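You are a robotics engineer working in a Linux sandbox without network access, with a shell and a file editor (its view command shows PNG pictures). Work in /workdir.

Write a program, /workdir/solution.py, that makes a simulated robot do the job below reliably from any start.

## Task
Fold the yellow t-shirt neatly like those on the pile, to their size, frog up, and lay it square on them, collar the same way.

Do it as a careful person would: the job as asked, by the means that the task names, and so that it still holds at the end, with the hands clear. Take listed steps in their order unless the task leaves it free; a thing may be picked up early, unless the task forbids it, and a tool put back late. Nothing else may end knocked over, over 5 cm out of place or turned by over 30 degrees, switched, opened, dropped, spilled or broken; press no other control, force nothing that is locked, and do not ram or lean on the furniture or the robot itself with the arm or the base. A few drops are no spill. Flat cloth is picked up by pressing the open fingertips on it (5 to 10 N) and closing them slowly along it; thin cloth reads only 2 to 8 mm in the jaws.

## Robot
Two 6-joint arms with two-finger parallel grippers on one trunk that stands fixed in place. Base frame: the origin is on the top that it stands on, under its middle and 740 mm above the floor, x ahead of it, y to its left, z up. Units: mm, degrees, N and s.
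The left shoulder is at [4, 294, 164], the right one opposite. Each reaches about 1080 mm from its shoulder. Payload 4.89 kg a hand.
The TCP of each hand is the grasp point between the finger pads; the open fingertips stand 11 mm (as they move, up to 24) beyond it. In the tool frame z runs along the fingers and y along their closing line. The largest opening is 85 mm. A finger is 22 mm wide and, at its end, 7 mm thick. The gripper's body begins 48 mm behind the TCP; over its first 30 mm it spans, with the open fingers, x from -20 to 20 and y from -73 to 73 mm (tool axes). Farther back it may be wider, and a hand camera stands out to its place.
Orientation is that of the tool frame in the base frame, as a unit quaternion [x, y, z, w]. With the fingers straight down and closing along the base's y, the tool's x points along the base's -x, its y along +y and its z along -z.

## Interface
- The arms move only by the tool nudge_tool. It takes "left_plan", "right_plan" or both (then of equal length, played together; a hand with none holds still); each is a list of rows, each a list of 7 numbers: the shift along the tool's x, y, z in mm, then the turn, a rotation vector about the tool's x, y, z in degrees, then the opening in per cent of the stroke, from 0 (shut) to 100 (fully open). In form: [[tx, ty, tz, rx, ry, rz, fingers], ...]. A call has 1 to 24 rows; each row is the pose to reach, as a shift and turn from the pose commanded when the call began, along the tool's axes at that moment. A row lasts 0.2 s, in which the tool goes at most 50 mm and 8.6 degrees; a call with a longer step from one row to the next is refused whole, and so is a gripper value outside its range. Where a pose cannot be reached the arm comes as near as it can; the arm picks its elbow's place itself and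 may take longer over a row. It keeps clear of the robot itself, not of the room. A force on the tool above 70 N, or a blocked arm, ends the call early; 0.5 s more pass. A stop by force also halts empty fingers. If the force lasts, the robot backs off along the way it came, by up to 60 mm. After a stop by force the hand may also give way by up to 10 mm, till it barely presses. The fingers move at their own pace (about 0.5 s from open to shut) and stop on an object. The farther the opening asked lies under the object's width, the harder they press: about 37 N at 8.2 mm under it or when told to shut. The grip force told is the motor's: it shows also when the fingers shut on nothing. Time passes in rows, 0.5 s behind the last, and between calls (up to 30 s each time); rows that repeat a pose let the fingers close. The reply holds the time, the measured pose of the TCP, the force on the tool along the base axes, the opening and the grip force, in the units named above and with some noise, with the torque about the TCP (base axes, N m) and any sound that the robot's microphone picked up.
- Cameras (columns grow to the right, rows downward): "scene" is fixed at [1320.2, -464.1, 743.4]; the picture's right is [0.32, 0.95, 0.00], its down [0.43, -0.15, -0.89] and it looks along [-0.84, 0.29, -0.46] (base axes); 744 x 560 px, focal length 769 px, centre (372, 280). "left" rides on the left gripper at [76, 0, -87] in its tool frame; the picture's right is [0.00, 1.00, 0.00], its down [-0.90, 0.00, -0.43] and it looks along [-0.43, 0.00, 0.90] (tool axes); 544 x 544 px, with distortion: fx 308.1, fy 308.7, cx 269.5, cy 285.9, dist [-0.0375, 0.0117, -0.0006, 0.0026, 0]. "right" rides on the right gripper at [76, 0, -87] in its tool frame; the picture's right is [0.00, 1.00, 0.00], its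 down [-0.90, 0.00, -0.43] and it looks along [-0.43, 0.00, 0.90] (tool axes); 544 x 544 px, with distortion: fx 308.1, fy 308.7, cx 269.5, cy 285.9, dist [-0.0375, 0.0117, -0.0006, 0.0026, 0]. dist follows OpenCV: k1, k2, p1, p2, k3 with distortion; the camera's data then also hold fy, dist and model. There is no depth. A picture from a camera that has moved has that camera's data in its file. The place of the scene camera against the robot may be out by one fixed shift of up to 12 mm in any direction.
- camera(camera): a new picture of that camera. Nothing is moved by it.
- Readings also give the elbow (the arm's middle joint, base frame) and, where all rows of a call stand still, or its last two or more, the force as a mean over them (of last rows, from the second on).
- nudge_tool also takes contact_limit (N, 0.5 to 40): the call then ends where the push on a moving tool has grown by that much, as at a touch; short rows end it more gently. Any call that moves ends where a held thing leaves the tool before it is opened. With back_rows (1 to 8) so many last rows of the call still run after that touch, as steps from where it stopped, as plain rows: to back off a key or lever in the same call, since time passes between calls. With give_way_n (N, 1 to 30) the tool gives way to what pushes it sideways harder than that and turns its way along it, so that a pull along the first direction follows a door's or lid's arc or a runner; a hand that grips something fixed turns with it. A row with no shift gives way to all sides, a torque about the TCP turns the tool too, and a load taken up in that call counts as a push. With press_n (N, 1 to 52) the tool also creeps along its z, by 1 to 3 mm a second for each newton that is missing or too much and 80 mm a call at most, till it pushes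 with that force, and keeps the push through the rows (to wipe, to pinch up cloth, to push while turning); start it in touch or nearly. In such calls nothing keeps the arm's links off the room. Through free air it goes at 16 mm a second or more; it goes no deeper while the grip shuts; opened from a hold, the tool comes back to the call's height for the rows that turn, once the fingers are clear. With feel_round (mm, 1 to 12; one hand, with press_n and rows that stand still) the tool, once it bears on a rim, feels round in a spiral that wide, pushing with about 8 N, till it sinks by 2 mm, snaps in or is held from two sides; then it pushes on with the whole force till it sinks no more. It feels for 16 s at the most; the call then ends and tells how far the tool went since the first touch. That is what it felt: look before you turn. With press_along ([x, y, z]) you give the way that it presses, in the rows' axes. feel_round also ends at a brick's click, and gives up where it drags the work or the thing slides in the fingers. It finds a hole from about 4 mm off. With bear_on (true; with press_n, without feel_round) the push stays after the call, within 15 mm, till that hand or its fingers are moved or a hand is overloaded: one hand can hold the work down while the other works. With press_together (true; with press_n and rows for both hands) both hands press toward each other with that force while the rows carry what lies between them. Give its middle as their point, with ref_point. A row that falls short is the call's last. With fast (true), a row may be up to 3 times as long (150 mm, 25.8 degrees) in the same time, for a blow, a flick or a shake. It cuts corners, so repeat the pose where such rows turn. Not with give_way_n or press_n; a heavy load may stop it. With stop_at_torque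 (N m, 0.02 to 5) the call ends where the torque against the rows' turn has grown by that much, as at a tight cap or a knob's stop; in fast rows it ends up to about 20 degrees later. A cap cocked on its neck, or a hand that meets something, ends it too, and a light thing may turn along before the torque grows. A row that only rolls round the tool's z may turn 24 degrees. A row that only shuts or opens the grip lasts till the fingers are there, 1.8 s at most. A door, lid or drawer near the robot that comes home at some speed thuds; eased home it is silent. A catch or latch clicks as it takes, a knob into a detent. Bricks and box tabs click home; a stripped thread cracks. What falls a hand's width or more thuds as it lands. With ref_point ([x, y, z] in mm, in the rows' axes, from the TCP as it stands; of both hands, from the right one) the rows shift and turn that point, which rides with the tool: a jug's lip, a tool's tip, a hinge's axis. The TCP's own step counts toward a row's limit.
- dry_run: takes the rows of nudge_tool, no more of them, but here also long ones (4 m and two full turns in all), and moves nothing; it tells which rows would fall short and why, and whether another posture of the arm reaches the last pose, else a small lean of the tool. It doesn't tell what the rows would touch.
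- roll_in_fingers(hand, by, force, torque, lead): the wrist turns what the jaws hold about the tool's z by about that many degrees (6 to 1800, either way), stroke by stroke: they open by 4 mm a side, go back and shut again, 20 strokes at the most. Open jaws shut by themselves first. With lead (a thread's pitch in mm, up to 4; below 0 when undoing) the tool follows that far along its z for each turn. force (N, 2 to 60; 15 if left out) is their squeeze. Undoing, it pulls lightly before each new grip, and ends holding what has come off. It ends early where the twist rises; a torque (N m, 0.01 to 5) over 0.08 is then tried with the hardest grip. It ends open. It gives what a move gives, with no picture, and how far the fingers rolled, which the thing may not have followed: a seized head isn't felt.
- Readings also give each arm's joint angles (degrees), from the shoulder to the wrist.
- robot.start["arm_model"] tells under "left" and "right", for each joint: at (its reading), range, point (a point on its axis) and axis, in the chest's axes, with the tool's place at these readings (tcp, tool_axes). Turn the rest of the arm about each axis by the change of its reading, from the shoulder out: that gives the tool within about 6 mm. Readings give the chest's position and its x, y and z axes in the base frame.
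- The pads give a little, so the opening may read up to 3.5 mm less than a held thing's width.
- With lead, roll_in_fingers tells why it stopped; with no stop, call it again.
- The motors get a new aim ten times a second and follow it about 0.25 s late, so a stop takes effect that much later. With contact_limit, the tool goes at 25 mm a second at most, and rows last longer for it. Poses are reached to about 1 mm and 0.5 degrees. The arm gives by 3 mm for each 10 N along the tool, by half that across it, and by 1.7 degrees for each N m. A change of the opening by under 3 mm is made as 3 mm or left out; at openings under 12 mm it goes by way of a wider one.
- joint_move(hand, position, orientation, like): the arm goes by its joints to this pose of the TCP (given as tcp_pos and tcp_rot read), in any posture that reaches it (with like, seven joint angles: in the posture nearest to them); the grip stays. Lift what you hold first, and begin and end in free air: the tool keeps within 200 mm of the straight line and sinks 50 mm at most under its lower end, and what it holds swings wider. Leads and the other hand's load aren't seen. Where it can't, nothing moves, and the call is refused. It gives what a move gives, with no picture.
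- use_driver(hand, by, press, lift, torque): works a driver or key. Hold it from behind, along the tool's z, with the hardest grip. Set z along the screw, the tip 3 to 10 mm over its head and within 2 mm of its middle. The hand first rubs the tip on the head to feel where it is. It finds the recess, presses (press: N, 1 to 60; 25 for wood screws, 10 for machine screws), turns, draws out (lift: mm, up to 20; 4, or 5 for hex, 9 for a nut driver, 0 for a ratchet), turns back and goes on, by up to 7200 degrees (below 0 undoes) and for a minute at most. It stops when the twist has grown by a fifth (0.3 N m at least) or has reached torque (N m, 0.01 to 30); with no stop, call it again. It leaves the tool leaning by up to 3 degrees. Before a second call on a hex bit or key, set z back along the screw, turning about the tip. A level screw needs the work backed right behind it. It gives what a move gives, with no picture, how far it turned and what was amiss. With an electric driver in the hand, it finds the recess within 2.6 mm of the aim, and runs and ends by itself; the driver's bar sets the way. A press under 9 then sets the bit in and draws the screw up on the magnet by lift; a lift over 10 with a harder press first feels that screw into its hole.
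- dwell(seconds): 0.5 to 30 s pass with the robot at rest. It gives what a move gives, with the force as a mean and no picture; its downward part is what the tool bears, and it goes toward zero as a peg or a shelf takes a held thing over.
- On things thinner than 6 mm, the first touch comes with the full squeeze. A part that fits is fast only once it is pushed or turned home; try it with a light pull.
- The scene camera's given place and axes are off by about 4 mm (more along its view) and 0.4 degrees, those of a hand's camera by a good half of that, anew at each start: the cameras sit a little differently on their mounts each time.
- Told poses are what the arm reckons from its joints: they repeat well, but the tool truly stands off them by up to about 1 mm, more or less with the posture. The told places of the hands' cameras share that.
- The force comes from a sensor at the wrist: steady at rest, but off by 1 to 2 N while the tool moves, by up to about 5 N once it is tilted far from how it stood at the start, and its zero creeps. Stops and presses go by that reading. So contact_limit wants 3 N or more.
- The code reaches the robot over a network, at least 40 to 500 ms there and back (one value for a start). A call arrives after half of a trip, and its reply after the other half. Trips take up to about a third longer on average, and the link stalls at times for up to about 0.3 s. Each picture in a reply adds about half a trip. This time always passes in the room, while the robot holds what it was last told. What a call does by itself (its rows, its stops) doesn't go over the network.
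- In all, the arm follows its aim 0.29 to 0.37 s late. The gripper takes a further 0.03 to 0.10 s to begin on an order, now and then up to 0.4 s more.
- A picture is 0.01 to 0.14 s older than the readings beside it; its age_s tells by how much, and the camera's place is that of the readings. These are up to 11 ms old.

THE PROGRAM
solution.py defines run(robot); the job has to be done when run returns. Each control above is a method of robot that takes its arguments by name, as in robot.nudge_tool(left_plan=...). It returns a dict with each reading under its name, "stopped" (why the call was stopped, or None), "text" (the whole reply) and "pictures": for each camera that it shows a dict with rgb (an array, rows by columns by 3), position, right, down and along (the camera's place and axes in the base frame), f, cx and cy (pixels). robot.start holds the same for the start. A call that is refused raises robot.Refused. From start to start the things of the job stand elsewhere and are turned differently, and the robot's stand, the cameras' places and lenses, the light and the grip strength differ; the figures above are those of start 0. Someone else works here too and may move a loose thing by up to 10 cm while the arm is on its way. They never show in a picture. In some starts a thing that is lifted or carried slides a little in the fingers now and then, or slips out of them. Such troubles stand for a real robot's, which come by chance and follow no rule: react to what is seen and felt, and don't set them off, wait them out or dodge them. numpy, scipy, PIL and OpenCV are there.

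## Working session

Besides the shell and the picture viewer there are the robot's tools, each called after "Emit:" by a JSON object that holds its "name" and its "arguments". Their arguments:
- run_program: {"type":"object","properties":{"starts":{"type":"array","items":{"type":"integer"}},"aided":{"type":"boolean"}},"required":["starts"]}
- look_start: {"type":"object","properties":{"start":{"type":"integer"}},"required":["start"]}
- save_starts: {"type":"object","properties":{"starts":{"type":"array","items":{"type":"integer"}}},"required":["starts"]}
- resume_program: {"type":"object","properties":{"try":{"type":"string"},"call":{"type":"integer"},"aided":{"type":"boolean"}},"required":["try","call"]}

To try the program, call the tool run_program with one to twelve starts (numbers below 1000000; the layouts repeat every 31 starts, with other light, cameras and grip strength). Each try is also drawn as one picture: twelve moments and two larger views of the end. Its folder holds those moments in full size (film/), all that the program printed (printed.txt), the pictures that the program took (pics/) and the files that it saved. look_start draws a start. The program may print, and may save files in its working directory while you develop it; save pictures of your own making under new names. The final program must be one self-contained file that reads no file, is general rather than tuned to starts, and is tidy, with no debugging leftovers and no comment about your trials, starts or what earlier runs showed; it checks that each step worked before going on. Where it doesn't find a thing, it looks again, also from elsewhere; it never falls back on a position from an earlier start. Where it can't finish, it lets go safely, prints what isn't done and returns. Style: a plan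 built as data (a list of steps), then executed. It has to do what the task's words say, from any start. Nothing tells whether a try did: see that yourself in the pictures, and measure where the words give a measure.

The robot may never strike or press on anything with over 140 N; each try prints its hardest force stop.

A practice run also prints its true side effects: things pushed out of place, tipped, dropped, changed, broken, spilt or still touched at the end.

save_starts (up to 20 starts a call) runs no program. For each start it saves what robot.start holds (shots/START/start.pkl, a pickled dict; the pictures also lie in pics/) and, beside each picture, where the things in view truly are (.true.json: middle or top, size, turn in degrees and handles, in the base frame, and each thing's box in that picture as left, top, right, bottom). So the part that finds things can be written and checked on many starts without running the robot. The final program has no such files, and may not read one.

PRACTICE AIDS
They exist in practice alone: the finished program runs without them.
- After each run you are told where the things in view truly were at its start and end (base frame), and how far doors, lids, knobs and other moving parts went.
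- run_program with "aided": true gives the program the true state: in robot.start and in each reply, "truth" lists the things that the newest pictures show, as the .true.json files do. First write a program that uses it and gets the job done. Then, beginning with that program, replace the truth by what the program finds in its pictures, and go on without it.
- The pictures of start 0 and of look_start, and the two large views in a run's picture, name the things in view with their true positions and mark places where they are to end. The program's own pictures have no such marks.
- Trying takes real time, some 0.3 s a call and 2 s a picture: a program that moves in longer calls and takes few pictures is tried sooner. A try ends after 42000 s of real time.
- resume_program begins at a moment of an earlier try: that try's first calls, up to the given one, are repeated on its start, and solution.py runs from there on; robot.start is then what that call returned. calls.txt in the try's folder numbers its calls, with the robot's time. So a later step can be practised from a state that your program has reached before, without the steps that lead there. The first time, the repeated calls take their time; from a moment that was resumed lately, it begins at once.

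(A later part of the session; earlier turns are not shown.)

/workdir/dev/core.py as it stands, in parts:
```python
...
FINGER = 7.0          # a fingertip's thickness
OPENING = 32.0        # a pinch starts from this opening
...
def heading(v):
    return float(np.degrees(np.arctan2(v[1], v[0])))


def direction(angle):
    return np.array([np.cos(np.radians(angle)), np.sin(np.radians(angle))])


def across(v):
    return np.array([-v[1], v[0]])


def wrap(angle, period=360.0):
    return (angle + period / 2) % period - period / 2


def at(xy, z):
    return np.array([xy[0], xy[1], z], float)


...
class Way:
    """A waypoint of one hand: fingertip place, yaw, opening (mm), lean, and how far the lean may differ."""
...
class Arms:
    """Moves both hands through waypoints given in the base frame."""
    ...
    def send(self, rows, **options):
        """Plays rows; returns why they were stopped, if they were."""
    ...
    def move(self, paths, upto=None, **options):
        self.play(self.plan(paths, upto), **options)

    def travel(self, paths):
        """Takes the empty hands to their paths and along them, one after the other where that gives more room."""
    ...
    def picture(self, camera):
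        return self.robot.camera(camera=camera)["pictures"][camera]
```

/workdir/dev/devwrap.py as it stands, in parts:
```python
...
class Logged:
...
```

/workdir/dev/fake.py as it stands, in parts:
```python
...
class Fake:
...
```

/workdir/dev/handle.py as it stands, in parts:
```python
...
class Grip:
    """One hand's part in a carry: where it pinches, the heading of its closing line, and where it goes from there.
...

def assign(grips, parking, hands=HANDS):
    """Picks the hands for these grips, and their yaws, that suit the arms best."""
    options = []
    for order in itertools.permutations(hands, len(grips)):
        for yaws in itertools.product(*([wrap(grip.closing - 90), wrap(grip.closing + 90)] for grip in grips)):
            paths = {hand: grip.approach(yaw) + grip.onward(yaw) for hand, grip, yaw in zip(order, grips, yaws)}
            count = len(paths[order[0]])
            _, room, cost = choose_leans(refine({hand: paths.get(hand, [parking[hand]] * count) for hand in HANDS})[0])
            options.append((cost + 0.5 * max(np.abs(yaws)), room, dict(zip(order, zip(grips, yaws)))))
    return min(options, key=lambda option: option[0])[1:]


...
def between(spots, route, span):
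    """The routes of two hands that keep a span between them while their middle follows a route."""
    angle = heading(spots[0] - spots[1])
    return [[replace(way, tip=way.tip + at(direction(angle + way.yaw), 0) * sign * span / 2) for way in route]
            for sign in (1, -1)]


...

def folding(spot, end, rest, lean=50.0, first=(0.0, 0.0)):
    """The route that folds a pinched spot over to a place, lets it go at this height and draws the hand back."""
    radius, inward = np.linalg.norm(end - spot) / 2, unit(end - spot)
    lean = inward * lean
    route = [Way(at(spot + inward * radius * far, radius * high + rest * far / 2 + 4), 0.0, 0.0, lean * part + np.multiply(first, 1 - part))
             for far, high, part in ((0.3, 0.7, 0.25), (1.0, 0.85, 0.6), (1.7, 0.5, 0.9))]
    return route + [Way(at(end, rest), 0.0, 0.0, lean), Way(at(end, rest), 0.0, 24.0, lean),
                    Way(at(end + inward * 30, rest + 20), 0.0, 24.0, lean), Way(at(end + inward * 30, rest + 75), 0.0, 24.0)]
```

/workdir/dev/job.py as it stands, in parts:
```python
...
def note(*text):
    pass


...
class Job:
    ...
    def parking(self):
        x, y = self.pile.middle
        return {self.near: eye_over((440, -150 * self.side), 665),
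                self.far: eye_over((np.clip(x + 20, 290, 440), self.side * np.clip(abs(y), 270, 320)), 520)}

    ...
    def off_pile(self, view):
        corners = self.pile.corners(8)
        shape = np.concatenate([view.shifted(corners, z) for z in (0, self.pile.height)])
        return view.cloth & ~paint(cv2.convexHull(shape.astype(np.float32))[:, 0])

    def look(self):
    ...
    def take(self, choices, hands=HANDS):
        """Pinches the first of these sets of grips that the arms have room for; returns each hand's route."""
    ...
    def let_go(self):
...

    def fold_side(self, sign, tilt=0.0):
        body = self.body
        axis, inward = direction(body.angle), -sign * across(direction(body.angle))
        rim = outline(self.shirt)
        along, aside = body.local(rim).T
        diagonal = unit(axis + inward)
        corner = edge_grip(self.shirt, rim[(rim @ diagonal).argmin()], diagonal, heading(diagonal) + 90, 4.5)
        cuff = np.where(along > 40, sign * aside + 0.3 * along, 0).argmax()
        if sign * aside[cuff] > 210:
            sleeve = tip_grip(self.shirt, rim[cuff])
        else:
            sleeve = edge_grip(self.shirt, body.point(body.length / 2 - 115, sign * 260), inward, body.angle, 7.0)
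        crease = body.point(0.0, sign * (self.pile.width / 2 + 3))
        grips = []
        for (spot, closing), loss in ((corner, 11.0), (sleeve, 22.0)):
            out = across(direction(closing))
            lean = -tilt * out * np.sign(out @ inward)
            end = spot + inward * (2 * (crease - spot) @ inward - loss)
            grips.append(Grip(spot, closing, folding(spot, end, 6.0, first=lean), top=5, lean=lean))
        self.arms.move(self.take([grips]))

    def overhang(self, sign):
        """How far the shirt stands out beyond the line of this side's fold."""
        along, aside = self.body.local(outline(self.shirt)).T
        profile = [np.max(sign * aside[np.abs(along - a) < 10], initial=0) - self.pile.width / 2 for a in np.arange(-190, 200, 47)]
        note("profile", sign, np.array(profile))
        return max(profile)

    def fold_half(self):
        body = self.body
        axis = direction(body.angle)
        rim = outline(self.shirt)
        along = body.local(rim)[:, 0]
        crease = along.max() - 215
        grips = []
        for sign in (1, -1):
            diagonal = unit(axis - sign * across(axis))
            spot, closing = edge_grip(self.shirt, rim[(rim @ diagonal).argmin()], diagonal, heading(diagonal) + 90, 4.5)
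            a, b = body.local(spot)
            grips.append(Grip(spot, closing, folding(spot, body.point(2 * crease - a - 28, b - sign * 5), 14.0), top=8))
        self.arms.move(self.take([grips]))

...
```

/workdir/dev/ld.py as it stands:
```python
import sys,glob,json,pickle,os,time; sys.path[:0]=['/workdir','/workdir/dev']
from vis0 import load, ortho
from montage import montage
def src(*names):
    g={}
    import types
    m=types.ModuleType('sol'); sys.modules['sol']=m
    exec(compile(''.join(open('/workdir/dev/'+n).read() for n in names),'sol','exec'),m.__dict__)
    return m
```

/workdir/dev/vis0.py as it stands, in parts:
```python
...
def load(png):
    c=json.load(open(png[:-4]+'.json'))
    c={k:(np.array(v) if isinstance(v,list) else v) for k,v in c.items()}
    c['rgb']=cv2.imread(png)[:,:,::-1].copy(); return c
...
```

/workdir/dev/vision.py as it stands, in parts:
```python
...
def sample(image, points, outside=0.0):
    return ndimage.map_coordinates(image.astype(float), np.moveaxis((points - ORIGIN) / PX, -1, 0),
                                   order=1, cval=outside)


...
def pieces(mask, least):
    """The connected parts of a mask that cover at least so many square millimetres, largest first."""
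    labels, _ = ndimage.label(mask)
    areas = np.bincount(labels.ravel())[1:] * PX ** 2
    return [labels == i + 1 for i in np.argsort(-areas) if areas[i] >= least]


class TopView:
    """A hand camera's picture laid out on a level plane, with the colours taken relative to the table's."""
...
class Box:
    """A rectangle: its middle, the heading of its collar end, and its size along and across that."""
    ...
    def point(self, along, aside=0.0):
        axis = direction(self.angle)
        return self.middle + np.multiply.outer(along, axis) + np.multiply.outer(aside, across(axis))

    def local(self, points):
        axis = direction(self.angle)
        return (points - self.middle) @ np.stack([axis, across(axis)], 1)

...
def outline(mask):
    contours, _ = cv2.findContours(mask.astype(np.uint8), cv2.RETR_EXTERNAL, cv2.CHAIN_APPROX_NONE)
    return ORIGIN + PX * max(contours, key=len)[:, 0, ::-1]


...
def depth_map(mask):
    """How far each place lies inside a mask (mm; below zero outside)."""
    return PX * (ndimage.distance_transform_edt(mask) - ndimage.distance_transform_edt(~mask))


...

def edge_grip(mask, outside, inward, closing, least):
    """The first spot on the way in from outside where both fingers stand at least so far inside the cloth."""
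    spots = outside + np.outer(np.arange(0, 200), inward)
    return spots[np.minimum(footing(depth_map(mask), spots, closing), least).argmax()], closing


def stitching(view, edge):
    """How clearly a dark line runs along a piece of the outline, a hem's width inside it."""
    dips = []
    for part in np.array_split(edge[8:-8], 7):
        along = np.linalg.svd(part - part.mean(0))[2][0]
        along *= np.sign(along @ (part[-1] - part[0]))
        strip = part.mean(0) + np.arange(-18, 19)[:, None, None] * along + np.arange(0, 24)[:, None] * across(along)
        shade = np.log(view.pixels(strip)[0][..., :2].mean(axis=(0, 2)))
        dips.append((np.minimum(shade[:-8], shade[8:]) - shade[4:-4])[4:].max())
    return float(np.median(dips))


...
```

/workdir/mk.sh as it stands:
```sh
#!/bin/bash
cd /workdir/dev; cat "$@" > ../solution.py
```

View /workdir/view/a.png

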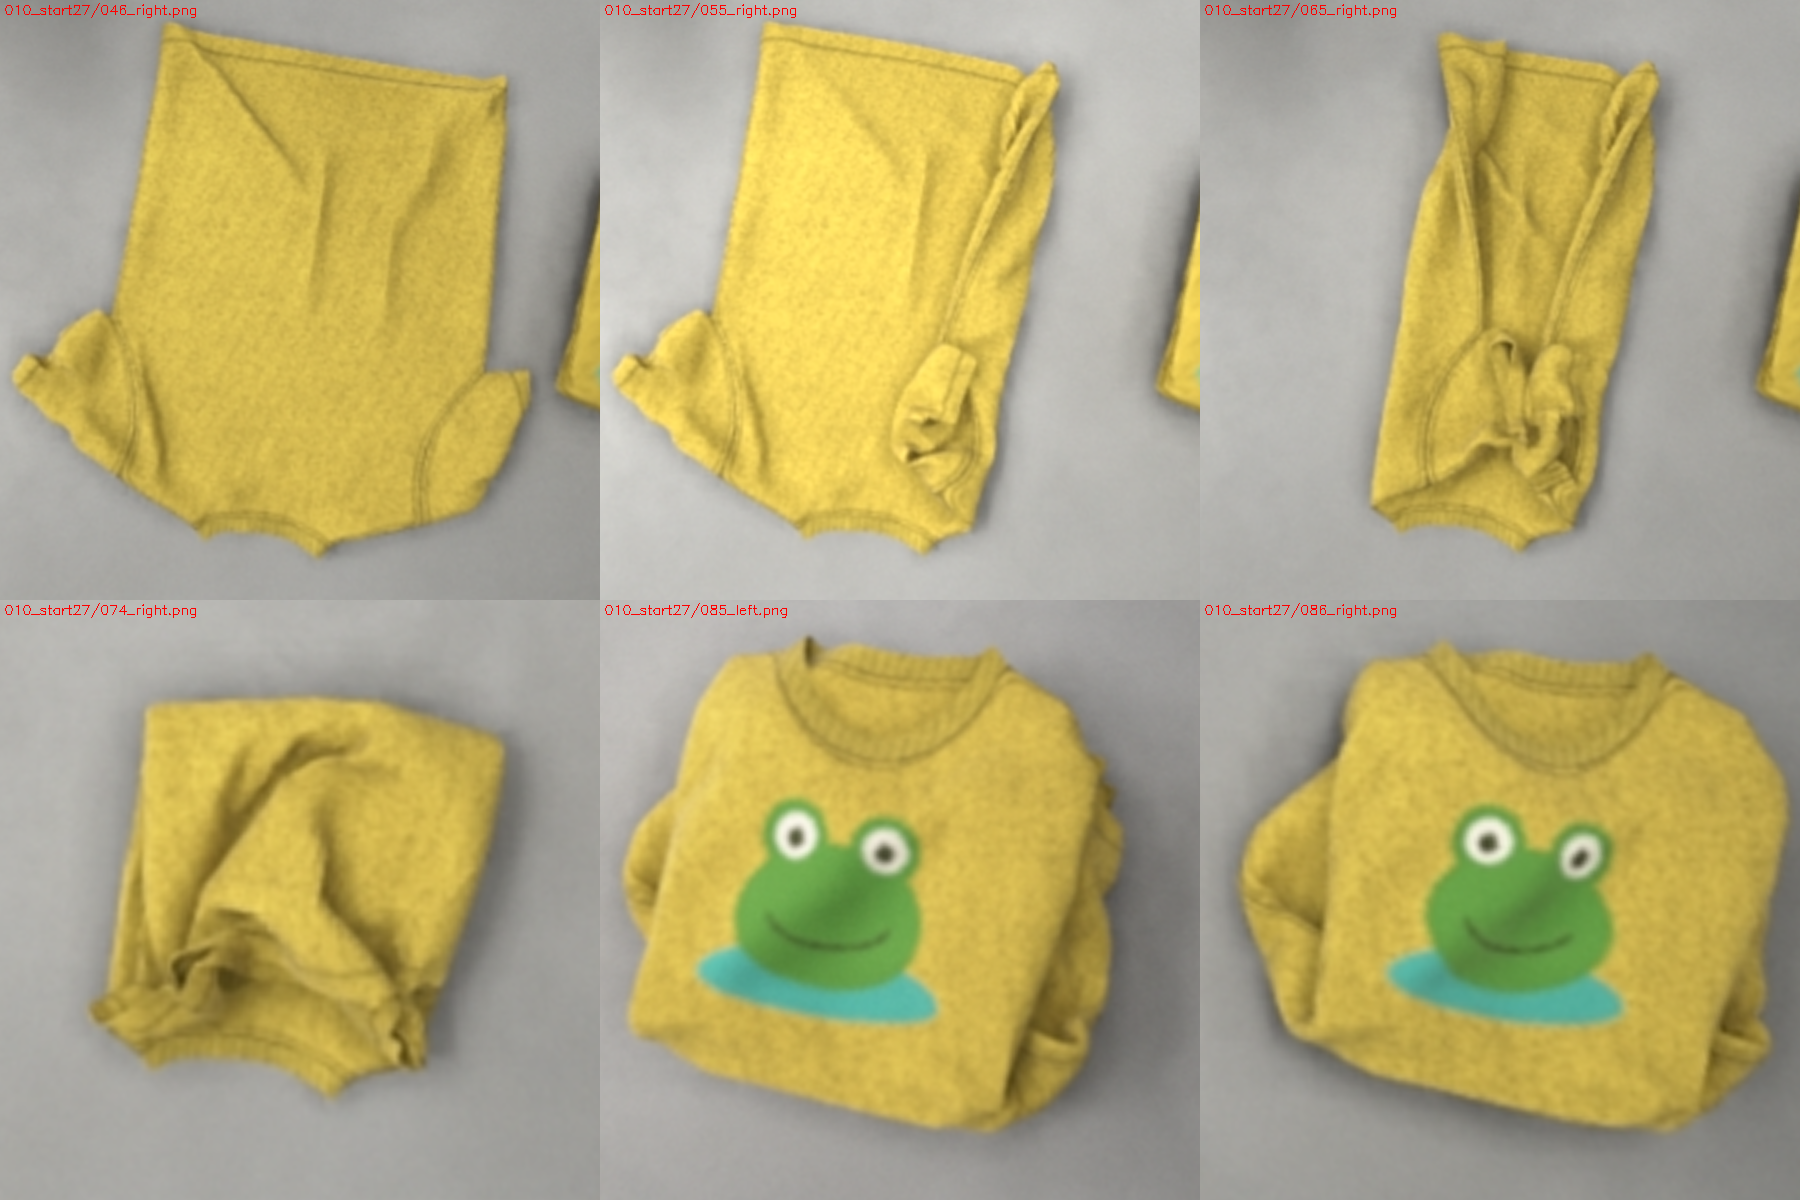

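```bash
cd /workdir && cat runs/010_start27/calls.txt | sed -n 18,70p | tr '\n' ';'; python3 - <<'E'
import re
s=open('dev/job.py').read()
a=s.index('    def fold_side('); b=s.index('    def overhang(')
s=s[:a]+'''    def edge_fold(self, outside, inward, crease, loss, rest, least=4.5, tilt=0.0, top=5.0):
        """The grip that takes an edge, met on the way in from outside, and turns it over a crease (a place and a normal)."""
        spot, closing = edge_grip(self.shirt, outside, inward, heading(inward), least)
        place, normal = crease
        held = spot + inward * (OPENING + FINGER) / 2
        end = held + normal * (2 * (place - held) @ normal - loss)
        lean = -tilt * inward
        return Grip(spot, closing, folding(spot, end, rest, first=lean), top=top, lean=lean)

    def fold_side(self, sign, tilt=0.0):
        body = self.body
        inward = -sign * across(direction(body.angle))
        along, aside = body.local(outline(self.shirt)).T
        hem = along[(sign * aside > 105) & (sign * aside < 140)].min()
        cuff = np.where(along > 40, sign * aside + 0.4 * along, 0).argmax()
        half = self.pile.width / 2
        grips = [self.edge_fold(body.point(hem + 14, sign * 200), inward, (body.point(0.0, sign * (half - 10)), inward), 0.0, 6.0, 4.5, tilt),
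                 self.edge_fold(body.point(min(along[cuff], body.length / 2 - 105), sign * 280), inward,
                                (body.point(0.0, sign * half), inward), 0.0, 6.0 + 6 * (sign < 0), 6.0, tilt)]
        self.arms.move(self.take([grips]))

'''+s[b:]
open('dev/job.py','w').write(s)
E
cat > dev/rx.py <<'E'
def attempt(job,f,*a):
    try: f(*a); ok=True
    except Setback as e:
        note('setback',e); job.let_go(); ok=False
    job.look(); job.arms.picture('scene'); return ok
def finish(job,f,*a):
    try: f(*a)
    except Setback as e: note('setback',e); job.let_go()
    job.arms.travel({h:[w] for h,w in job.parking().items()})
    for c in (job.far,job.near,'scene'): job.arms.picture(c)
def job27(robot):
    note('wall',time.time())
    job=Job(Logged(robot)); job.pile=Box(np.array([416.3,206.1]),165.,209.,181.,42.); job.edge=689.; job.side=1.
    job.body=Box(np.array([420.8,-109.4]),-9.45,430.,312.)
    job.look(); return job
E
cat > dev/r3.py <<'E'
def run(robot):
    job=job27(robot)
    for sign in (1,-1):
        note('STEP side',sign)
        attempt(job,job.fold_side,sign,5.); job.overhang(sign)
    note('wall',time.time())
E
cat > /tmp/u.py <<'E'
import sys; sys.path.insert(0,'/workdir/dev')
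from fake import *
np.set_printoptions(precision=0,suppress=True,linewidth=250)
S=src("core.py","vision.py","handle.py","job.py")
S.note=print
def play(self,plan,**o):
    rows,room,c=plan
    print('room %.0f'%room,len(next(iter(rows.values()))))
    if '-v' in sys.argv: print(np.hstack(list(rows.values())))
    self.send(rows,**o)
S.Arms.play=play
def mk(pic):
    f=Fake(27); job=S.Job(f); job.pile=S.Box(np.array([416.3,206.1]),165.,209.,181.,42.); job.edge=689.; job.side=1.
    job.body=S.Box(np.array([420.8,-109.4]),-9.45,430.,312.)
    job.arms.travel({h:[w] for h,w in job.parking().items()})
    job.view=S.TopView(load(pic),4.); job.shirt=S.pieces(job.off_pile(job.view),4000)[0]
    return job
if __name__=='__main__':
    j=mk('runs/010_start27/pics/046_right.png')
    for s in (1,-1):
        j.fold_side(s,5.); j.arms.travel({h:[w] for h,w in j.parking().items()})
E
python3 /tmp/u.py -v
```

```text
18 50.5 s nudge_tool;19 54.0 s nudge_tool;20 54.5 s camera;21 55.2 s camera;22 57.1 s nudge_tool;23 57.6 s camera;24 58.4 s camera;25 60.6 s nudge_tool;26 61.0 s camera;27 61.7 s camera;28 67.3 s nudge_tool;29 74.2 s nudge_tool;30 78.8 s nudge_tool;31 83.3 s nudge_tool;32 87.0 s nudge_tool;33 87.5 s camera;34 88.2 s camera;35 89.0 s camera;36 93.4 s nudge_tool;37 100.1 s nudge_tool;38 104.3 s nudge_tool;39 107.9 s nudge_tool;40 108.4 s camera;41 109.2 s camera;42 109.9 s camera;43 115.8 s nudge_tool;44 122.4 s nudge_tool;45 126.5 s nudge_tool;46 130.1 s nudge_tool;47 130.6 s camera;48 131.4 s camera;49 132.1 s camera;50 136.9 s nudge_tool;51 143.5 s nudge_tool;52 148.5 s nudge_tool;53 152.1 s nudge_tool;54 152.6 s camera;55 153.2 s camera;56 154.0 s camera;57 160.5 s nudge_tool;58 163.0 s nudge_tool;59 167.1 s nudge_tool;60 167.6 s camera;61 173.0 s nudge_tool;62 177.8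 s nudge_tool;63 182.3 s nudge_tool;64 182.8 s camera;65 183.5 s camera;66 184.2 s camera;room 13 9
[[ 558. -396.  333.    0.   85.    1.    5.  552.   67.  266.    0.   85.    1.    0.]
 [ 550. -367.  358.    0.   85.    3.    8.  544.   91.  281.    0.   85.    3.    0.]
 [ 542. -337.  383.    0.   85.    4.    4.  537.  115.  297.    0.   85.    4.    0.]
 [ 534. -307.  408.    0.   85.    5.    0.  529.  140.  312.    0.   85.    5.    0.]
 [ 525. -276.  434.    0.   85.    7.    0.  520.  166.  329.    0.   85.    7.    0.]
 [ 517. -244.  461.    0.   85.    8.    0.  512.  192.  346.    0.   85.    8.    0.]
 [ 508. -213.  488.    0.   85.    9.    0.  504.  218.  362.    0.   85.    9.    0.]
 [ 500. -181.  514.    0.   85.   11.    0.  496.  244.  379.    0.   85.   11.    0.]
 [ 491. -150.  541.    0.   85.   12.    0.  488.  270.  396.    0.   85.   12.    0.]]
take 1 room 20 {'left': (array([239.,  45.]), -9), 'right': (array([557.,  39.]), -9)}
room 26 13
[[ 465.  250.  366.   -1.   80.   11.    0.  497. -133.  497.   -1.   80.   11.    0.]
 [ 442.  229.  336.   -2.   75.   10.    1.  503. -116.  454.   -2.   75.   10.    1.]
 [ 420.  209.  305.   -3.   71.    9.    1.  509.  -98.  411.   -3.   71.    9.    1.]
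 [ 397.  188.  275.   -3.   66.    8.    2.  515.  -81.  368.   -3.   66.    8.    2.]
 [ 375.  168.  245.   -4.   61.    7.    2.  521.  -64.  324.   -4.   61.    7.    2.]
 [ 352.  147.  215.   -5.   56.    6.    3.  527.  -47.  281.   -5.   56.    6.    3.]
 [ 329.  127.  185.   -6.   51.    5.    3.  533.  -30.  238.   -6.   51.    5.    3.]
 [ 307.  106.  155.   -7.   46.    4.    4.  539.  -12.  195.   -7.   46.    4.    4.]
 [ 284.   86.  125.   -8.   42.    3.    4.  545.    5.  151.   -8.   42.    3.    4.]
 [ 262.   65.   95.   -9.   37.    2.    4.  551.   22.  108.   -9.   37.    2.    4.]
 [ 239.   45.   65.   -9.   32.    1.    5.  557.   39.   65.   -9.   32.    1.    5.]
 [ 239.   45.   35.   -9.   32.    1.    5.  557.   39.   35.   -9.   32.    1.    5.]
 [ 239.   45.    5.   -9.   32.    1.    5.  557.   39.    5.   -9.   32.    1.    5.]]
room 20 14
[[ 238.   40.   16.   -9.    0.   -0.   -2.  555.   29.   29.   -9.    0.   -0.   -2.]
 [ 237.   35.   27.   -9.    0.   -1.   -9.  554.   19.   53.   -9.    0.   -1.   -9.]
 [ 236.   24.   31.   -9.    0.   -3.  -14.  550.   -5.   59.   -9.    0.   -3.  -14.]
 [ 234.   13.   34.   -9.    0.   -5.  -19.  546.  -29.   65.   -9.    0.   -5.  -19.]
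 [ 233.    6.   31.   -9.    0.   -6.  -24.  543.  -44.   58.   -9.    0.   -6.  -24.]
 [ 231.   -1.   28.   -9.    0.   -6.  -29.  540.  -60.   51.   -9.    0.   -6.  -29.]
 [ 230.   -9.   25.   -9.    0.   -7.  -35.  538.  -76.   43.   -9.    0.   -7.  -35.]
 [ 229.  -13.   15.   -9.    0.   -3.  -38.  536.  -86.   25.   -9.    0.   -8.  -38.]
 [ 229.  -18.    6.   -9.    0.    1.  -40.  534.  -96.    6.   -9.    0.   -8.  -40.]
 [ 229.  -18.    6.   -9.   24.    1.  -40.  534.  -96.    6.   -9.   24.   -8.  -40.]
 [ 226.  -33.   16.   -9.   24.    1.  -36.  532. -111.   16.   -9.   24.   -8.  -40.]
 [ 224.  -48.   26.   -9.   24.    1.  -31.  530. -126.   26.   -9.   24.   -8.  -40.]
 [ 224.  -48.   54.   -9.   24.    0.  -25.  530. -126.   54.   -9.   24.   -9.  -34.]
 [ 224.  -48.   81.   -9.   24.    0.  -18.  530. -126.   81.   -9.   24.   -9.  -27.]]
room 13 12
[[ 526. -128.  119.   -9.   29.   -7.  -25.  246.  -21.  107.   -9.   29.    1.  -16.]
 [ 523. -130.  158.   -8.   34.   -6.  -22.  268.    5.  133.   -8.   34.    2.  -15.]
 [ 520. -132.  196.   -7.   39.   -4.  -20.  290.   32.  160.   -7.   39.    3.  -14.]
 [ 517. -134.  234.   -6.   44.   -2.  -18.  312.   58.  186.   -6.   44.    4.  -12.]
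 [ 514. -136.  273.   -6.   49.   -0.  -16.  334.   85.  212.   -6.   49.    5.  -10.]
 [ 510. -138.  311.   -5.   54.    2.  -14.  356.  111.  238.   -5.   54.    6.   -9.]
 [ 507. -140.  349.   -4.   60.    3.  -11.  378.  138.  265.   -4.   60.    7.   -7.]
 [ 504. -142.  387.   -3.   65.    5.   -9.  400.  164.  291.   -3.   65.    8.   -6.]
 [ 501. -144.  426.   -2.   70.    7.   -7.  422.  191.  317.   -2.   70.    9.   -4.]
 [ 498. -146.  464.   -2.   75.    8.   -4.  444.  217.  343.   -2.   75.   10.   -3.]
 [ 494. -148.  502.   -1.   80.   10.   -2.  466.  244.  369.   -1.   80.   11.   -1.]
 [ 491. -150.  541.    0.   85.   12.    0.  488.  270.  396.    0.   85.   12.    0.]]
take 1 room 14 {'right': (array([ 199., -206.]), -9), 'left': (array([ 490., -333.]), -9)}
room 10 17
[[ 488.  230.  374.   -1.   81.   11.   -0.  472. -154.  509.   -1.   81.   11.   -0.]
 [ 488.  190.  352.   -1.   78.   10.   -1.  452. -158.  477.   -1.   78.   10.   -1.]
 [ 488.  149.  329.   -2.   74.    9.   -1.  433. -161.  445.   -2.   74.    9.   -1.]
 [ 488.  109.  307.   -3.   71.    9.   -1.  413. -165.  414.   -3.   71.    9.   -1.]
 [ 488.   69.  285.   -3.   67.    8.   -2.  394. -169.  382.   -3.   67.    8.   -2.]
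 [ 489.   29.  263.   -4.   64.    7.   -2.  374. -173.  350.   -4.   64.    7.   -2.]
 [ 489.  -11.  241.   -4.   60.    6.   -2.  355. -176.  319.   -4.   60.    6.   -2.]
 [ 489.  -52.  219.   -5.   57.    5.   -3.  335. -180.  287.   -5.   57.    5.   -3.]
 [ 489.  -92.  197.   -6.   53.    4.   -3.  316. -184.  255.   -6.   53.    4.   -3.]
 [ 489. -132.  175.   -6.   50.    3.   -3.  296. -188.  224.   -6.   50.    3.   -6.]
 [ 489. -172.  153.   -7.   46.    3.   -4.  277. -191.  192.   -7.   46.    3.  -11.]
 [ 490. -212.  131.   -8.   43.    2.   -4.  257. -195.  160.   -8.   43.    2.  -13.]
 [ 490. -252.  109.   -8.   39.    1.   -4.  238. -199.  128.   -8.   39.    1.  -13.]
 [ 490. -293.   87.   -9.   36.    0.   -5.  218. -203.   97.   -9.   36.    5.  -10.]
 [ 490. -333.   65.   -9.   32.   -1.   -5.  199. -206.   65.   -9.   32.    9.   -7.]
 [ 490. -333.   35.   -9.   32.   -1.   -5.  199. -206.   35.   -9.   32.   12.   -7.]
 [ 490. -333.    5.   -9.   32.   -1.   -5.  199. -206.    5.   -9.   32.   14.   -7.]]
room 18 15
[[ 199. -202.   15.   -9.    0.   13.   -2.  492. -322.   31.   -9.    0.   -0.   -0.]
 [ 200. -198.   24.   -9.    0.   12.    3.  494. -311.   56.   -9.    0.    1.    4.]
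 [ 201. -194.   34.   -9.    0.   10.    9.  496. -301.   82.   -9.    0.    1.    9.]
 [ 203. -179.   38.   -9.    0.    8.   14.  502. -263.   92.   -9.    0.    3.   14.]
 [ 206. -165.   42.   -9.    0.    5.   19.  508. -226.  102.   -9.    0.    5.   19.]
 [ 207. -155.   38.   -9.    0.    6.   24.  512. -201.   91.   -9.    0.    6.   24.]
 [ 209. -146.   34.   -9.    0.    6.   29.  516. -175.   80.   -9.    0.    6.   29.]
 [ 210. -136.   30.   -9.    0.    7.   35.  521. -150.   69.   -9.    0.    7.   35.]
 [ 211. -130.   18.   -9.    0.    8.   38.  523. -134.   40.   -9.    0.    8.   38.]
 [ 213. -124.    6.   -9.    0.    8.   40.  526. -118.   12.   -9.    0.    8.   40.]
 [ 213. -124.    6.   -9.   24.    8.   40.  526. -118.   12.   -9.   24.    8.   40.]
 [ 215. -109.   16.   -9.   24.    8.   36.  528. -103.   22.   -9.   24.    8.   36.]
 [ 217.  -94.   26.   -9.   24.    8.   31.  531.  -89.   32.   -9.   24.    8.   31.]
 [ 217.  -94.   54.   -9.   24.    9.   25.  531.  -89.   60.   -9.   24.    9.   25.]
 [ 217.  -94.   81.   -9.   24.    9.   18.  531.  -89.   87.   -9.   24.    9.   18.]]
room 13 12
[[ 240.  -99.  119.   -9.   29.    9.   16.  527.  -59.  113.   -9.   29.    9.   16.]
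 [ 263. -104.  158.   -8.   34.   10.   15.  524.  -29.  138.   -8.   34.   10.   15.]
 [ 286. -108.  196.   -7.   39.   10.   14.  520.    1.  164.   -7.   39.   10.   14.]
 [ 309. -113.  234.   -6.   44.   10.   12.  516.   31.  190.   -6.   44.   10.   12.]
 [ 332. -118.  273.   -6.   49.   10.   10.  513.   61.  216.   -6.   49.   10.   10.]
 [ 354. -122.  311.   -5.   55.   10.    9.  509.   91.  241.   -5.   55.   10.    9.]
 [ 377. -127.  349.   -4.   60.   11.    7.  506.  121.  267.   -4.   60.   11.    7.]
 [ 400. -131.  387.   -3.   65.   11.    6.  502.  150.  293.   -3.   65.   11.    6.]
 [ 423. -136.  426.   -2.   70.   11.    4.  498.  180.  318.   -2.   70.   11.    4.]
 [ 446. -141.  464.   -2.   75.   12.    3.  495.  210.  344.   -2.   75.   12.    3.]
 [ 468. -145.  502.   -1.   80.   12.    2.  491.  240.  370.   -1.   80.   12.    2.]
 [ 491. -150.  541.    0.   85.   12.    0.  488.  270.  396.    0.   85.   12.    0.]]
```

```bash
cd /workdir && python3 - <<'E'
import cv2,numpy as np
P='runs/010_start27/pics/'
ims=[cv2.imread(P+n+'_scene.png') for n in ('056','066','075','080','087')]
ims=[cv2.resize(i[160:560,250:744] if k!=3 else i[60:460,150:644],None,fx=1.3,fy=1.3,interpolation=cv2.INTER_CUBIC) for k,i in enumerate(ims)]
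ims.append(np.zeros_like(ims[0]))
cv2.imwrite('view/a.png',np.vstack([np.hstack(ims[:3]),np.hstack(ims[3:])]))
E
```

```text
(no output)
```

View /workdir/view/a.png

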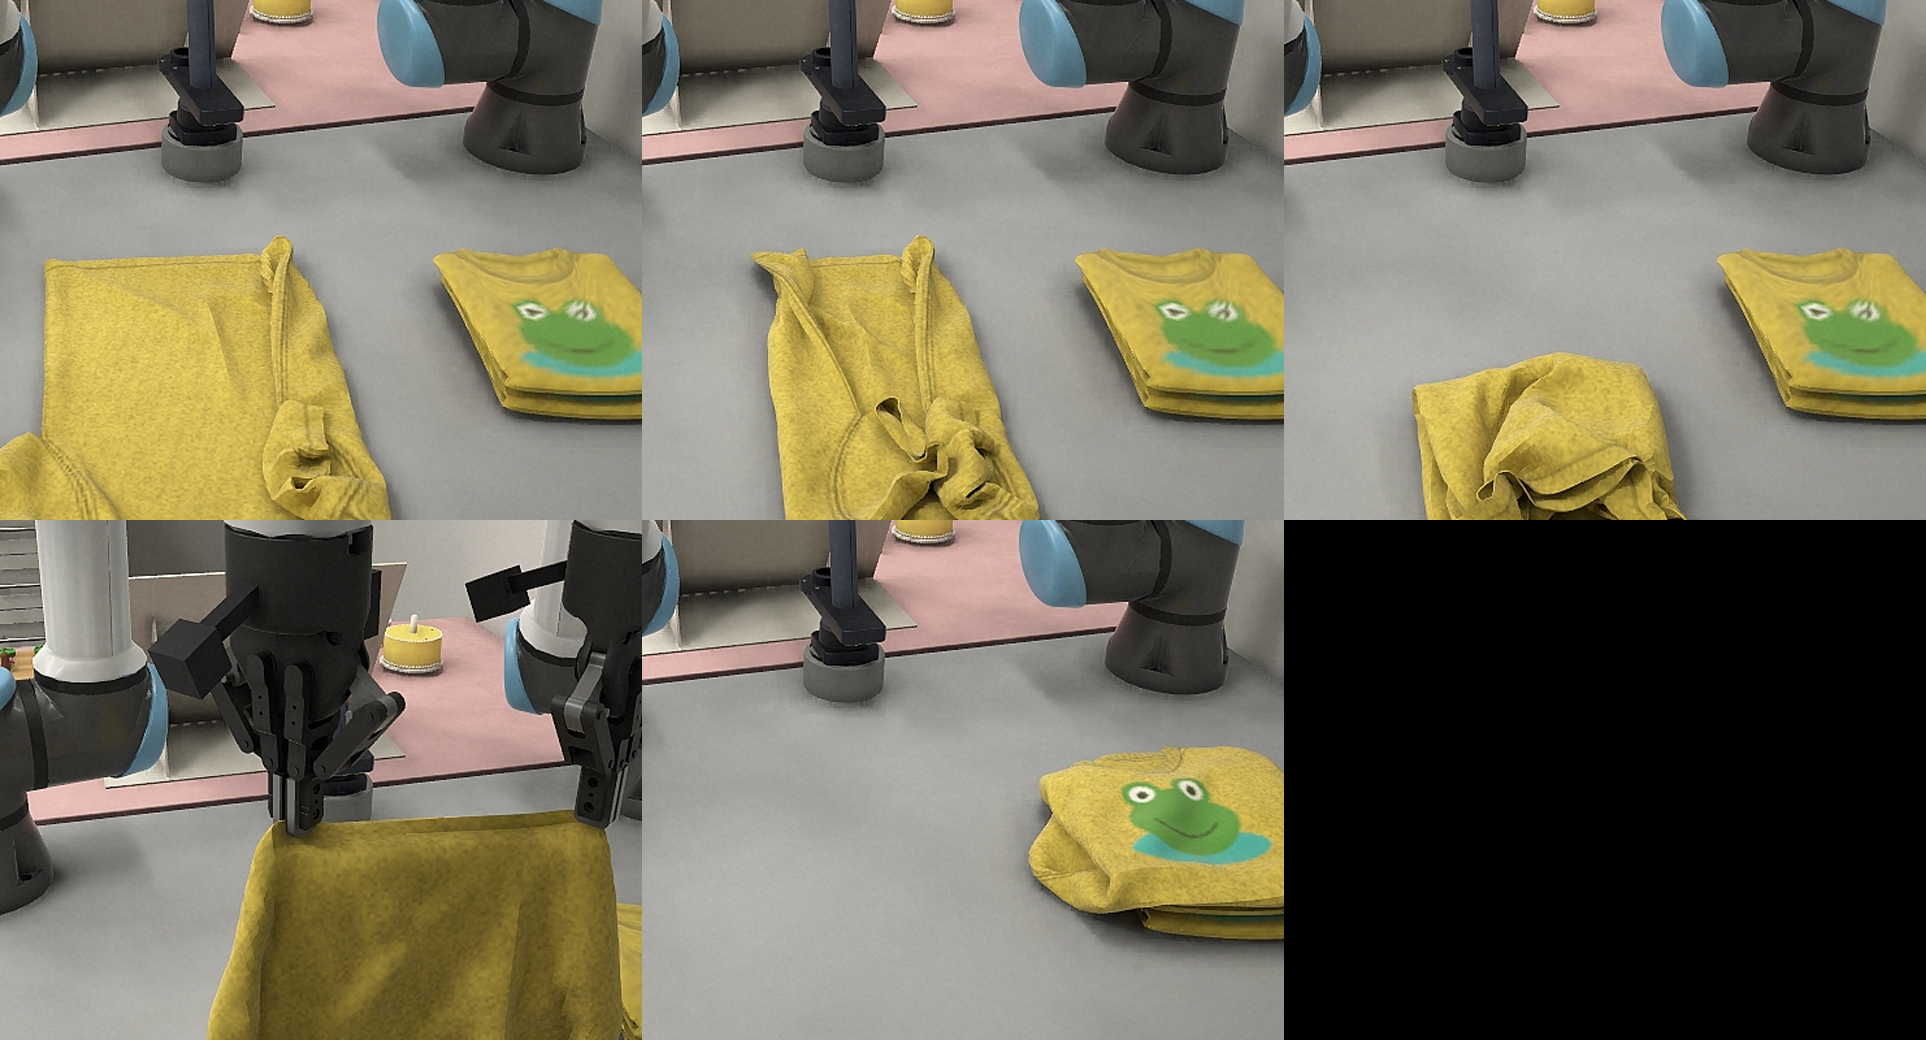

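```bash
cd /workdir && python3 - <<'E'
s=open('dev/vision.py').read()
a=s.index('def edge_grip('); b=s.index('def stitching(')
s=s[:a]+'''def first_footing(mask, outside, inward, least):
    """The first place on the way in from outside that lies at least so far inside the cloth."""
    places = outside + np.outer(np.arange(0, 200), inward)
    return places[np.minimum(sample(depth_map(mask), places), least).argmax()]


'''+s[b:]
open('dev/vision.py','w').write(s)
s=open('dev/handle.py').read()
s=s.replace("lean=50.0, first","lean=58.0, first")
s=s.replace('''def assign(''','''def edge_grip(mask, outside, inward, least=4.5, tilt=5.0, opening=OPENING, top=5.0):
    """A grip across the edge that is met on the way in from outside, and the place of the cloth under its inner finger."""
    outer = first_footing(mask, outside, inward, least)
    inner = outer + inward * (opening + FINGER)
    return Grip((outer + inner) / 2, heading(inward), [], top, opening, -tilt * inward), inner


def assign(''')
open('dev/handle.py','w').write(s)
s=open('dev/job.py').read()
a=s.index('    def edge_fold('); b=s.index('    def overhang(')
s=s[:a]+'''    def edge_fold(self, outside, inward, crease, loss, rest, **pinch):
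        """The grip that takes an edge, met on the way in from outside, and turns it over a crease."""
        grip, held = edge_grip(self.shirt, outside, inward, **pinch)
        end = held + inward * (2 * (crease - held) @ inward - loss)
        return replace(grip, route=folding(grip.spot, end, rest, first=grip.lean))

    def fold_side(self, sign):
        body = self.body
        inward = -sign * across(direction(body.angle))
        along, aside = body.local(outline(self.shirt)).T
        hem = along[(sign * aside > 105) & (sign * aside < 140)].min()
        cuff = np.where(along > 40, sign * aside + 0.4 * along, 0).argmax()
        half = self.pile.width / 2
        grips = [self.edge_fold(body.point(hem + 14, sign * 200), inward, body.point(0.0, sign * (half - 10)), 0.0, 6.0),
                 self.edge_fold(body.point(min(along[cuff], body.length / 2 - 105), sign * 280), inward,
                                body.point(0.0, sign * half), 0.0, 6.0 + 6 * (sign < 0), least=6.0)]
        self.arms.move(self.take([grips]))

'''+s[b:]
a=s.index('    def fold_half(')
s=s[:a]+'''    def sides(self, first, last):
        """Where the shirt's two sides run, across the body, between two places along it."""
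        along, aside = self.body.local(outline(self.shirt)).T
        within = (along > first) & (along < last)
        return np.median(aside[within & (aside > 30)]), np.median(aside[within & (aside < -30)])

    def fold_half(self):
        body = self.body
        axis = direction(body.angle)
        along = body.local(outline(self.shirt))[:, 0]
        sides = self.sides(along.min() + 15, along.min() + 55)
        note("hem sides", sides)
        self.arms.move(self.take([[
            self.edge_fold(body.point(along.min() - 20, side - sign * 19), axis, body.point(along.max() - 213), 20.0, 16.0, least=6.0, top=8.0)
            for side, sign in zip(sides, (1, -1))]]))

    def lay_on_pile(self, opening=50.0, tilt=10.0):
        body, pile = self.body, self.pile
        inward, travel = -direction(body.angle), direction(pile.angle)
        along, aside = body.local(outline(self.shirt)).T
        fold, neck = np.median(along[(np.abs(aside) < 60) & (along < along.min() + 50)]), along.max()
        sides = self.sides(neck - 110, neck - 50)
        grips, held = zip(*(edge_grip(self.shirt, body.point(neck + 20, np.mean(sides) + sign * 66), inward, 5.0, tilt, opening, 6.0)
                            for sign in (1, -1)))
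        spots = [grip.spot for grip in grips]
        length = body.local(np.mean(held, 0))[0] - fold
        note("packet", fold, neck, sides, length)
        turn = wrap(pile.angle - heading(inward))
        foot = pile.point(-(neck - fold) / 2 + 6)
        start, z, lean = np.mean(spots, 0), pile.height, 58 * travel
        lifted = start + inward * length * 0.8
        route = [Way(at(start + inward * 15, 45), 0.0, 0.0, speed=25), Way(at(start + inward * 55, length * 0.75), 0.0, 0.0, speed=30),
                 Way(at(lifted, length + z + 35), 0.0, 0.0, speed=30),
                 Way(at((lifted + foot) / 2, length + z + 45), turn / 2, 0.0, speed=32),
                 Way(at(foot - travel * 10, length + z + 35), turn, 0.0, speed=22), Way(at(foot, length + z + 2), turn, 0.0, speed=15)]
        route += [Way(at(foot + travel * length * far, z + 12 * far + length * high), turn, 0.0, lean * part, speed=25)
                  for far, high, part in ((0.35, 0.8, 0.4), (0.75, 0.42, 0.8))]
        end = foot + travel * length
        route += [Way(at(end, z + 6), turn, 0.0, lean, speed=20), Way(at(end, z + 5), turn, 30.0, lean),
                  Way(at(end + travel * 75, z + 10), turn, 30.0, lean, speed=25), Way(at(end + travel * 95, z + 80), turn, 30.0)]
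        routes = between(spots, route, np.linalg.norm(spots[0] - spots[1]))
        routes = self.take([[replace(grip, route=route) for grip, route in zip(grips, routes)]])
        self.arms.move(routes, upto=3)
        self.arms.picture("scene")
        self.arms.move({hand: route[3:] for hand, route in routes.items()})
'''
open('dev/job.py','w').write(s)
E
cat > dev/r3.py <<'E'
def run(robot):
    job=job27(robot)
    for sign in (1,-1):
        note('STEP side',sign)
        attempt(job,job.fold_side,sign); job.overhang(sign)
    note('STEP half'); attempt(job,job.fold_half)
    note('STEP pile'); finish(job,job.lay_on_pile)
    note('wall',time.time())
E
cat > /tmp/v.py <<'E'
exec(open('/tmp/u.py').read().split("if __name__")[0])
j=mk('runs/010_start27/pics/046_right.png'); j.fold_side(1)
j=mk('runs/010_start27/pics/046_right.png'); j.fold_side(-1)
j=mk('runs/010_start27/pics/065_right.png'); j.fold_half()
j=mk('runs/010_start27/pics/074_right.png'); j.lay_on_pile()
E
python3 /tmp/v.py -v | tail -100
```

```text
 [ 280.   40.  113.  -86.   39.   -3.   10.  257. -142.  134.   69.   39.    6.   10.]
 [ 263.   22.   91.  -93.   36.   -2.   13.  238. -141.  101.   75.   36.    1.   10.]
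 [ 246.    3.   68.  -99.   32.   -2.   16.  219. -140.   68.   81.   32.   -3.   11.]
 [ 246.    3.   38.  -99.   32.   -3.   13.  219. -140.   38.   81.   32.   -4.    6.]
 [ 246.    3.    8.  -99.   32.   -3.   11.  219. -140.    8.   81.   32.   -5.    1.]]
room 9 18
[[ 258.    1.   35.  -99.    0.   -0.    8.  231. -142.   35.   81.    0.   -1.   -4.]
 [ 269.   -0.   62.  -99.    0.    3.    5.  243. -144.   63.   81.    0.    2.   -9.]
 [ 282.   -3.   92.  -99.    0.    7.    2.  256. -146.   94.   81.    0.    6.  -10.]
 [ 296.   -5.  124.  -99.    0.   11.   -2.  270. -149.  126.   81.    0.   11.  -11.]
 [ 334.  -11.  134.  -99.    0.   18.   -3.  309. -155.  136.   81.    0.   12.  -12.]
 [ 373.  -18.  144.  -99.    0.   25.   -4.  348. -162.  147.   81.    0.   16.  -13.]
 [ 412.  -24.  155.  -99.    0.   32.   -5.  388. -168.  157.   81.    0.   23.  -14.]
 [ 449.  -30.  138.  -99.    0.   38.   -6.  425. -175.  140.   81.    0.   29.  -15.]
 [ 487.  -37.  120.  -99.    0.   42.   -7.  464. -181.  122.   81.    0.   33.  -16.]
 [ 528.  -43.  101.  -99.    0.   42.   -8.  506. -188.  103.   81.    0.   33.  -17.]
 [ 545.  -46.   72.  -99.    0.   44.   -9.  523. -191.   73.   81.    0.   35.  -18.]
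 [ 561.  -49.   43.  -99.    0.   46.   -6.  540. -194.   44.   81.    0.   37.  -15.]
 [ 577.  -52.   16.  -99.    0.   48.   -1.  556. -196.   16.   81.    0.   39.  -10.]
 [ 577.  -52.   16.  -99.   24.   48.   -1.  556. -196.   16.   81.   24.   39.  -10.]
 [ 592.  -54.   26.  -99.   24.   44.   -1.  571. -199.   26.   81.   24.   35.  -10.]
 [ 607.  -57.   36.  -99.   24.   39.   -1.  586. -201.   36.   81.   24.   30.  -10.]
 [ 607.  -57.   64.  -99.   24.   33.   -0.  586. -201.   64.   81.   24.   24.   -9.]
 [ 607.  -57.   91.  -99.   24.   27.    0.  586. -201.   91.   81.   24.   18.   -9.]]
room 13 9
[[ 558. -396.  333.    0.   85.    1.    5.  552.   67.  266.    0.   85.    1.    0.]
 [ 550. -367.  358.    0.   85.    3.    8.  544.   91.  281.    0.   85.    3.    0.]
 [ 542. -337.  383.    0.   85.    4.    4.  537.  115.  297.    0.   85.    4.    0.]
 [ 534. -307.  408.    0.   85.    5.    0.  529.  140.  312.    0.   85.    5.    0.]
 [ 525. -276.  434.    0.   85.    7.    0.  520.  166.  329.    0.   85.    7.    0.]
 [ 517. -244.  461.    0.   85.    8.    0.  512.  192.  346.    0.   85.    8.    0.]
 [ 508. -213.  488.    0.   85.    9.    0.  504.  218.  362.    0.   85.    9.    0.]
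 [ 500. -181.  514.    0.   85.   11.    0.  496.  244.  379.    0.   85.   11.    0.]
 [ 491. -150.  541.    0.   85.   12.    0.  488.  270.  396.    0.   85.   12.    0.]]
packet -14.829014591408551 203.83252316416235 (np.float64(103.47852426969017), np.float64(-83.44262498755745)) 147.1615377555708
take 1 room 7 {'left': (array([585., -60.]), -99), 'right': (array([ 578., -192.]), 81)}
room 18 16
[[ 495.  246.  372.   -7.   82.   12.   -0.  497. -153.  507.    6.   82.   12.   -0.]
 [ 502.  223.  348.  -14.   80.   12.   -0.  504. -156.  472.   12.   80.   12.   -0.]
 [ 508.  199.  325.  -21.   77.   12.   -0.  510. -159.  438.   17.   77.   12.   -0.]
 [ 515.  175.  301.  -29.   75.   11.   -0.  516. -162.  404.   23.   75.   11.   -0.]
 [ 522.  152.  277.  -36.   72.   11.   -1.  522. -165.  370.   29.   72.   11.   -1.]
 [ 529.  128.  253.  -43.   70.   11.   -1.  529. -168.  336.   35.   70.   11.   -1.]
 [ 536.  104.  230.  -50.   67.   11.   -1.  535. -171.  302.   41.   67.   11.   -1.]
 [ 543.   80.  206.  -57.   65.   11.   -1.  541. -174.  268.   46.   65.   11.   -1.]
 [ 550.   57.  182.  -64.   62.   11.   -1.  547. -177.  234.   52.   62.   11.   -1.]
 [ 557.   33.  159.  -71.   60.   10.   -1.  553. -180.  199.   58.   60.   10.   -4.]
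 [ 564.    9.  135.  -79.   57.   10.   -1.  560. -183.  165.   64.   57.   10.   -8.]
 [ 571.  -14.  112.  -86.   55.   10.   -1.  566. -186.  132.   69.   55.   10.  -11.]
 [ 578.  -37.   89.  -93.   52.   10.    1.  572. -189.   99.   75.   52.    9.  -14.]
 [ 585.  -60.   66.  -99.   50.   11.    3.  578. -192.   66.   81.   50.    7.  -16.]
 [ 585.  -60.   36.  -99.   50.   11.    3.  578. -192.   36.   81.   50.    7.  -16.]
 [ 585.  -60.    6.  -99.   50.   11.    3.  578. -192.    6.   81.   50.    7.  -16.]]
room 7 11
[[ 580.  -59.   19.  -99.    0.    7.    2.  573. -191.   19.   81.    0.    5.  -17.]
 [ 575.  -58.   32.  -99.    0.    4.    1.  568. -191.   32.   81.    0.    2.  -17.]
 [ 570.  -57.   45.  -99.    0.    0.    0.  563. -190.   45.   81.    0.    0.  -18.]
 [ 557.  -55.   67.  -99.    0.    0.    0.  550. -188.   67.   81.    0.    0.  -18.]
 [ 543.  -53.   89.  -99.    0.    0.    0.  537. -185.   89.   81.    0.    0.  -18.]
 [ 530.  -51.  110.  -99.    0.    0.    0.  523. -183.  110.   81.    0.    0.  -18.]
 [ 518.  -48.  133.  -99.    0.    0.    0.  511. -181.  133.   81.    0.    0.  -18.]
 [ 506.  -46.  156.  -99.    0.    0.    0.  499. -179.  156.   81.    0.    0.  -18.]
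 [ 493.  -44.  179.  -99.    0.    0.    0.  486. -177.  179.   81.    0.    0.  -18.]
 [ 481.  -42.  201.  -99.    0.    0.    0.  474. -175.  201.   81.    0.    0.  -18.]
 [ 468.  -40.  224.  -99.    0.    0.    0.  462. -173.  224.   81.    0.    0.  -18.]]
room 7 34
[[ 474.  -12.  226. -100.    0.    0.    0.  466. -144.  226.   80.    0.    0.  -18.]
 [ 480.   17.  228. -101.    0.    0.    0.  470. -116.  228.   79.    0.    0.  -18.]
 [ 486.   45.  230. -101.    0.    0.    0.  475.  -87.  230.   79.    0.    0.  -18.]
 [ 491.   74.  232. -102.    0.    0.    0.  479.  -58.  232.   78.    0.    0.  -18.]
 [ 497.  102.  234. -102.    0.    0.    0.  484.  -30.  234.   78.    0.    0.  -18.]
 [ 503.  122.  233. -103.    0.    0.    0.  488.  -10.  233.   77.    0.    0.  -18.]
 [ 508.  142.  231. -103.    0.    0.    0.  493.   11.  231.   77.    0.    0.  -18.]
 [ 514.  162.  230. -103.    0.    0.    0.  498.   31.  230.   77.    0.    0.  -18.]
 [ 519.  182.  228. -104.    0.    0.    0.  502.   51.  228.   76.    0.    0.  -18.]
 [ 525.  202.  227. -104.    0.    0.    0.  507.   71.  227.   76.    0.    0.  -18.]
 [ 530.  222.  226. -105.    0.    0.    0.  511.   91.  226.   75.    0.    0.  -18.]
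 [ 536.  242.  224. -105.    0.    0.    0.  516.  111.  224.   75.    0.    0.  -18.]
 [ 532.  243.  213. -105.    0.   -3.    0.  513.  112.  213.   75.    0.   -3.  -18.]
 [ 529.  244.  202. -105.    0.   -6.    0.  509.  113.  202.   75.    0.   -6.  -18.]
 [ 526.  245.  191. -105.    0.   -9.    0.  506.  114.  191.   75.    0.   -9.  -18.]
 [ 509.  249.  182. -105.    0.  -13.    2.  490.  118.  182.   75.    0.  -13.  -16.]
 [ 493.  254.  173. -105.    0.  -18.    4.  473.  123.  173.   75.    0.  -18.  -14.]
 [ 476.  258.  164. -105.    0.  -22.    6.  457.  127.  164.   75.    0.  -22.  -12.]
 [ 462.  262.  151. -105.    0.  -24.    5.  442.  131.  151.   75.    0.  -26.  -13.]
 [ 448.  266.  138. -105.    0.  -25.    5.  428.  135.  138.   75.    0.  -29.  -13.]
 [ 434.  270.  126. -105.    0.  -26.    4.  414.  138.  126.   75.    0.  -32.  -14.]
 [ 419.  274.  113. -105.    0.  -27.    3.  400.  142.  113.   75.    0.  -36.  -15.]
 [ 412.  276.  100. -105.    0.  -25.    2.  393.  144.  100.   75.    0.  -38.  -14.]
 [ 405.  277.   87. -105.    0.  -24.    1.  385.  146.   87.   75.    0.  -40.  -14.]
 [ 398.  279.   74. -105.    0.  -23.   -1.  378.  148.   74.   75.    0.  -43.  -13.]
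 [ 391.  281.   61. -105.    0.  -21.   -2.  371.  150.   61.   75.    0.  -45.  -13.]
 [ 384.  283.   48. -105.    0.  -20.   -3.  364.  152.   48.   75.    0.  -47.  -12.]
 [ 384.  283.   47. -105.   30.  -20.   -3.  364.  152.   47.   75.   30.  -47.  -12.]
 [ 366.  288.   48. -105.   30.  -18.   -5.  346.  157.   48.   75.   30.  -47.  -12.]
 [ 348.  293.   50. -105.   30.  -16.   -7.  328.  161.   50.   75.   30.  -47.  -12.]
 [ 329.  298.   51. -105.   30.  -13.  -10.  310.  166.   51.   75.   30.  -47.  -12.]
 [ 311.  303.   52. -105.   30.  -11.  -12.  292.  171.   52.   75.   30.  -47.  -12.]
 [ 302.  305.   87. -105.   30.  -10.  -10.  282.  174.   87.   75.   30.  -42.  -15.]
 [ 292.  308.  122. -105.   30.   -9.   -9.  272.  176.  122.   75.   30.  -36.  -18.]]
```

```bash
cd /workdir && ./mk.sh core.py vision.py handle.py job.py devwrap.py rx.py r3.py && python3 -c "import solution"
```

```text
(no output)
```

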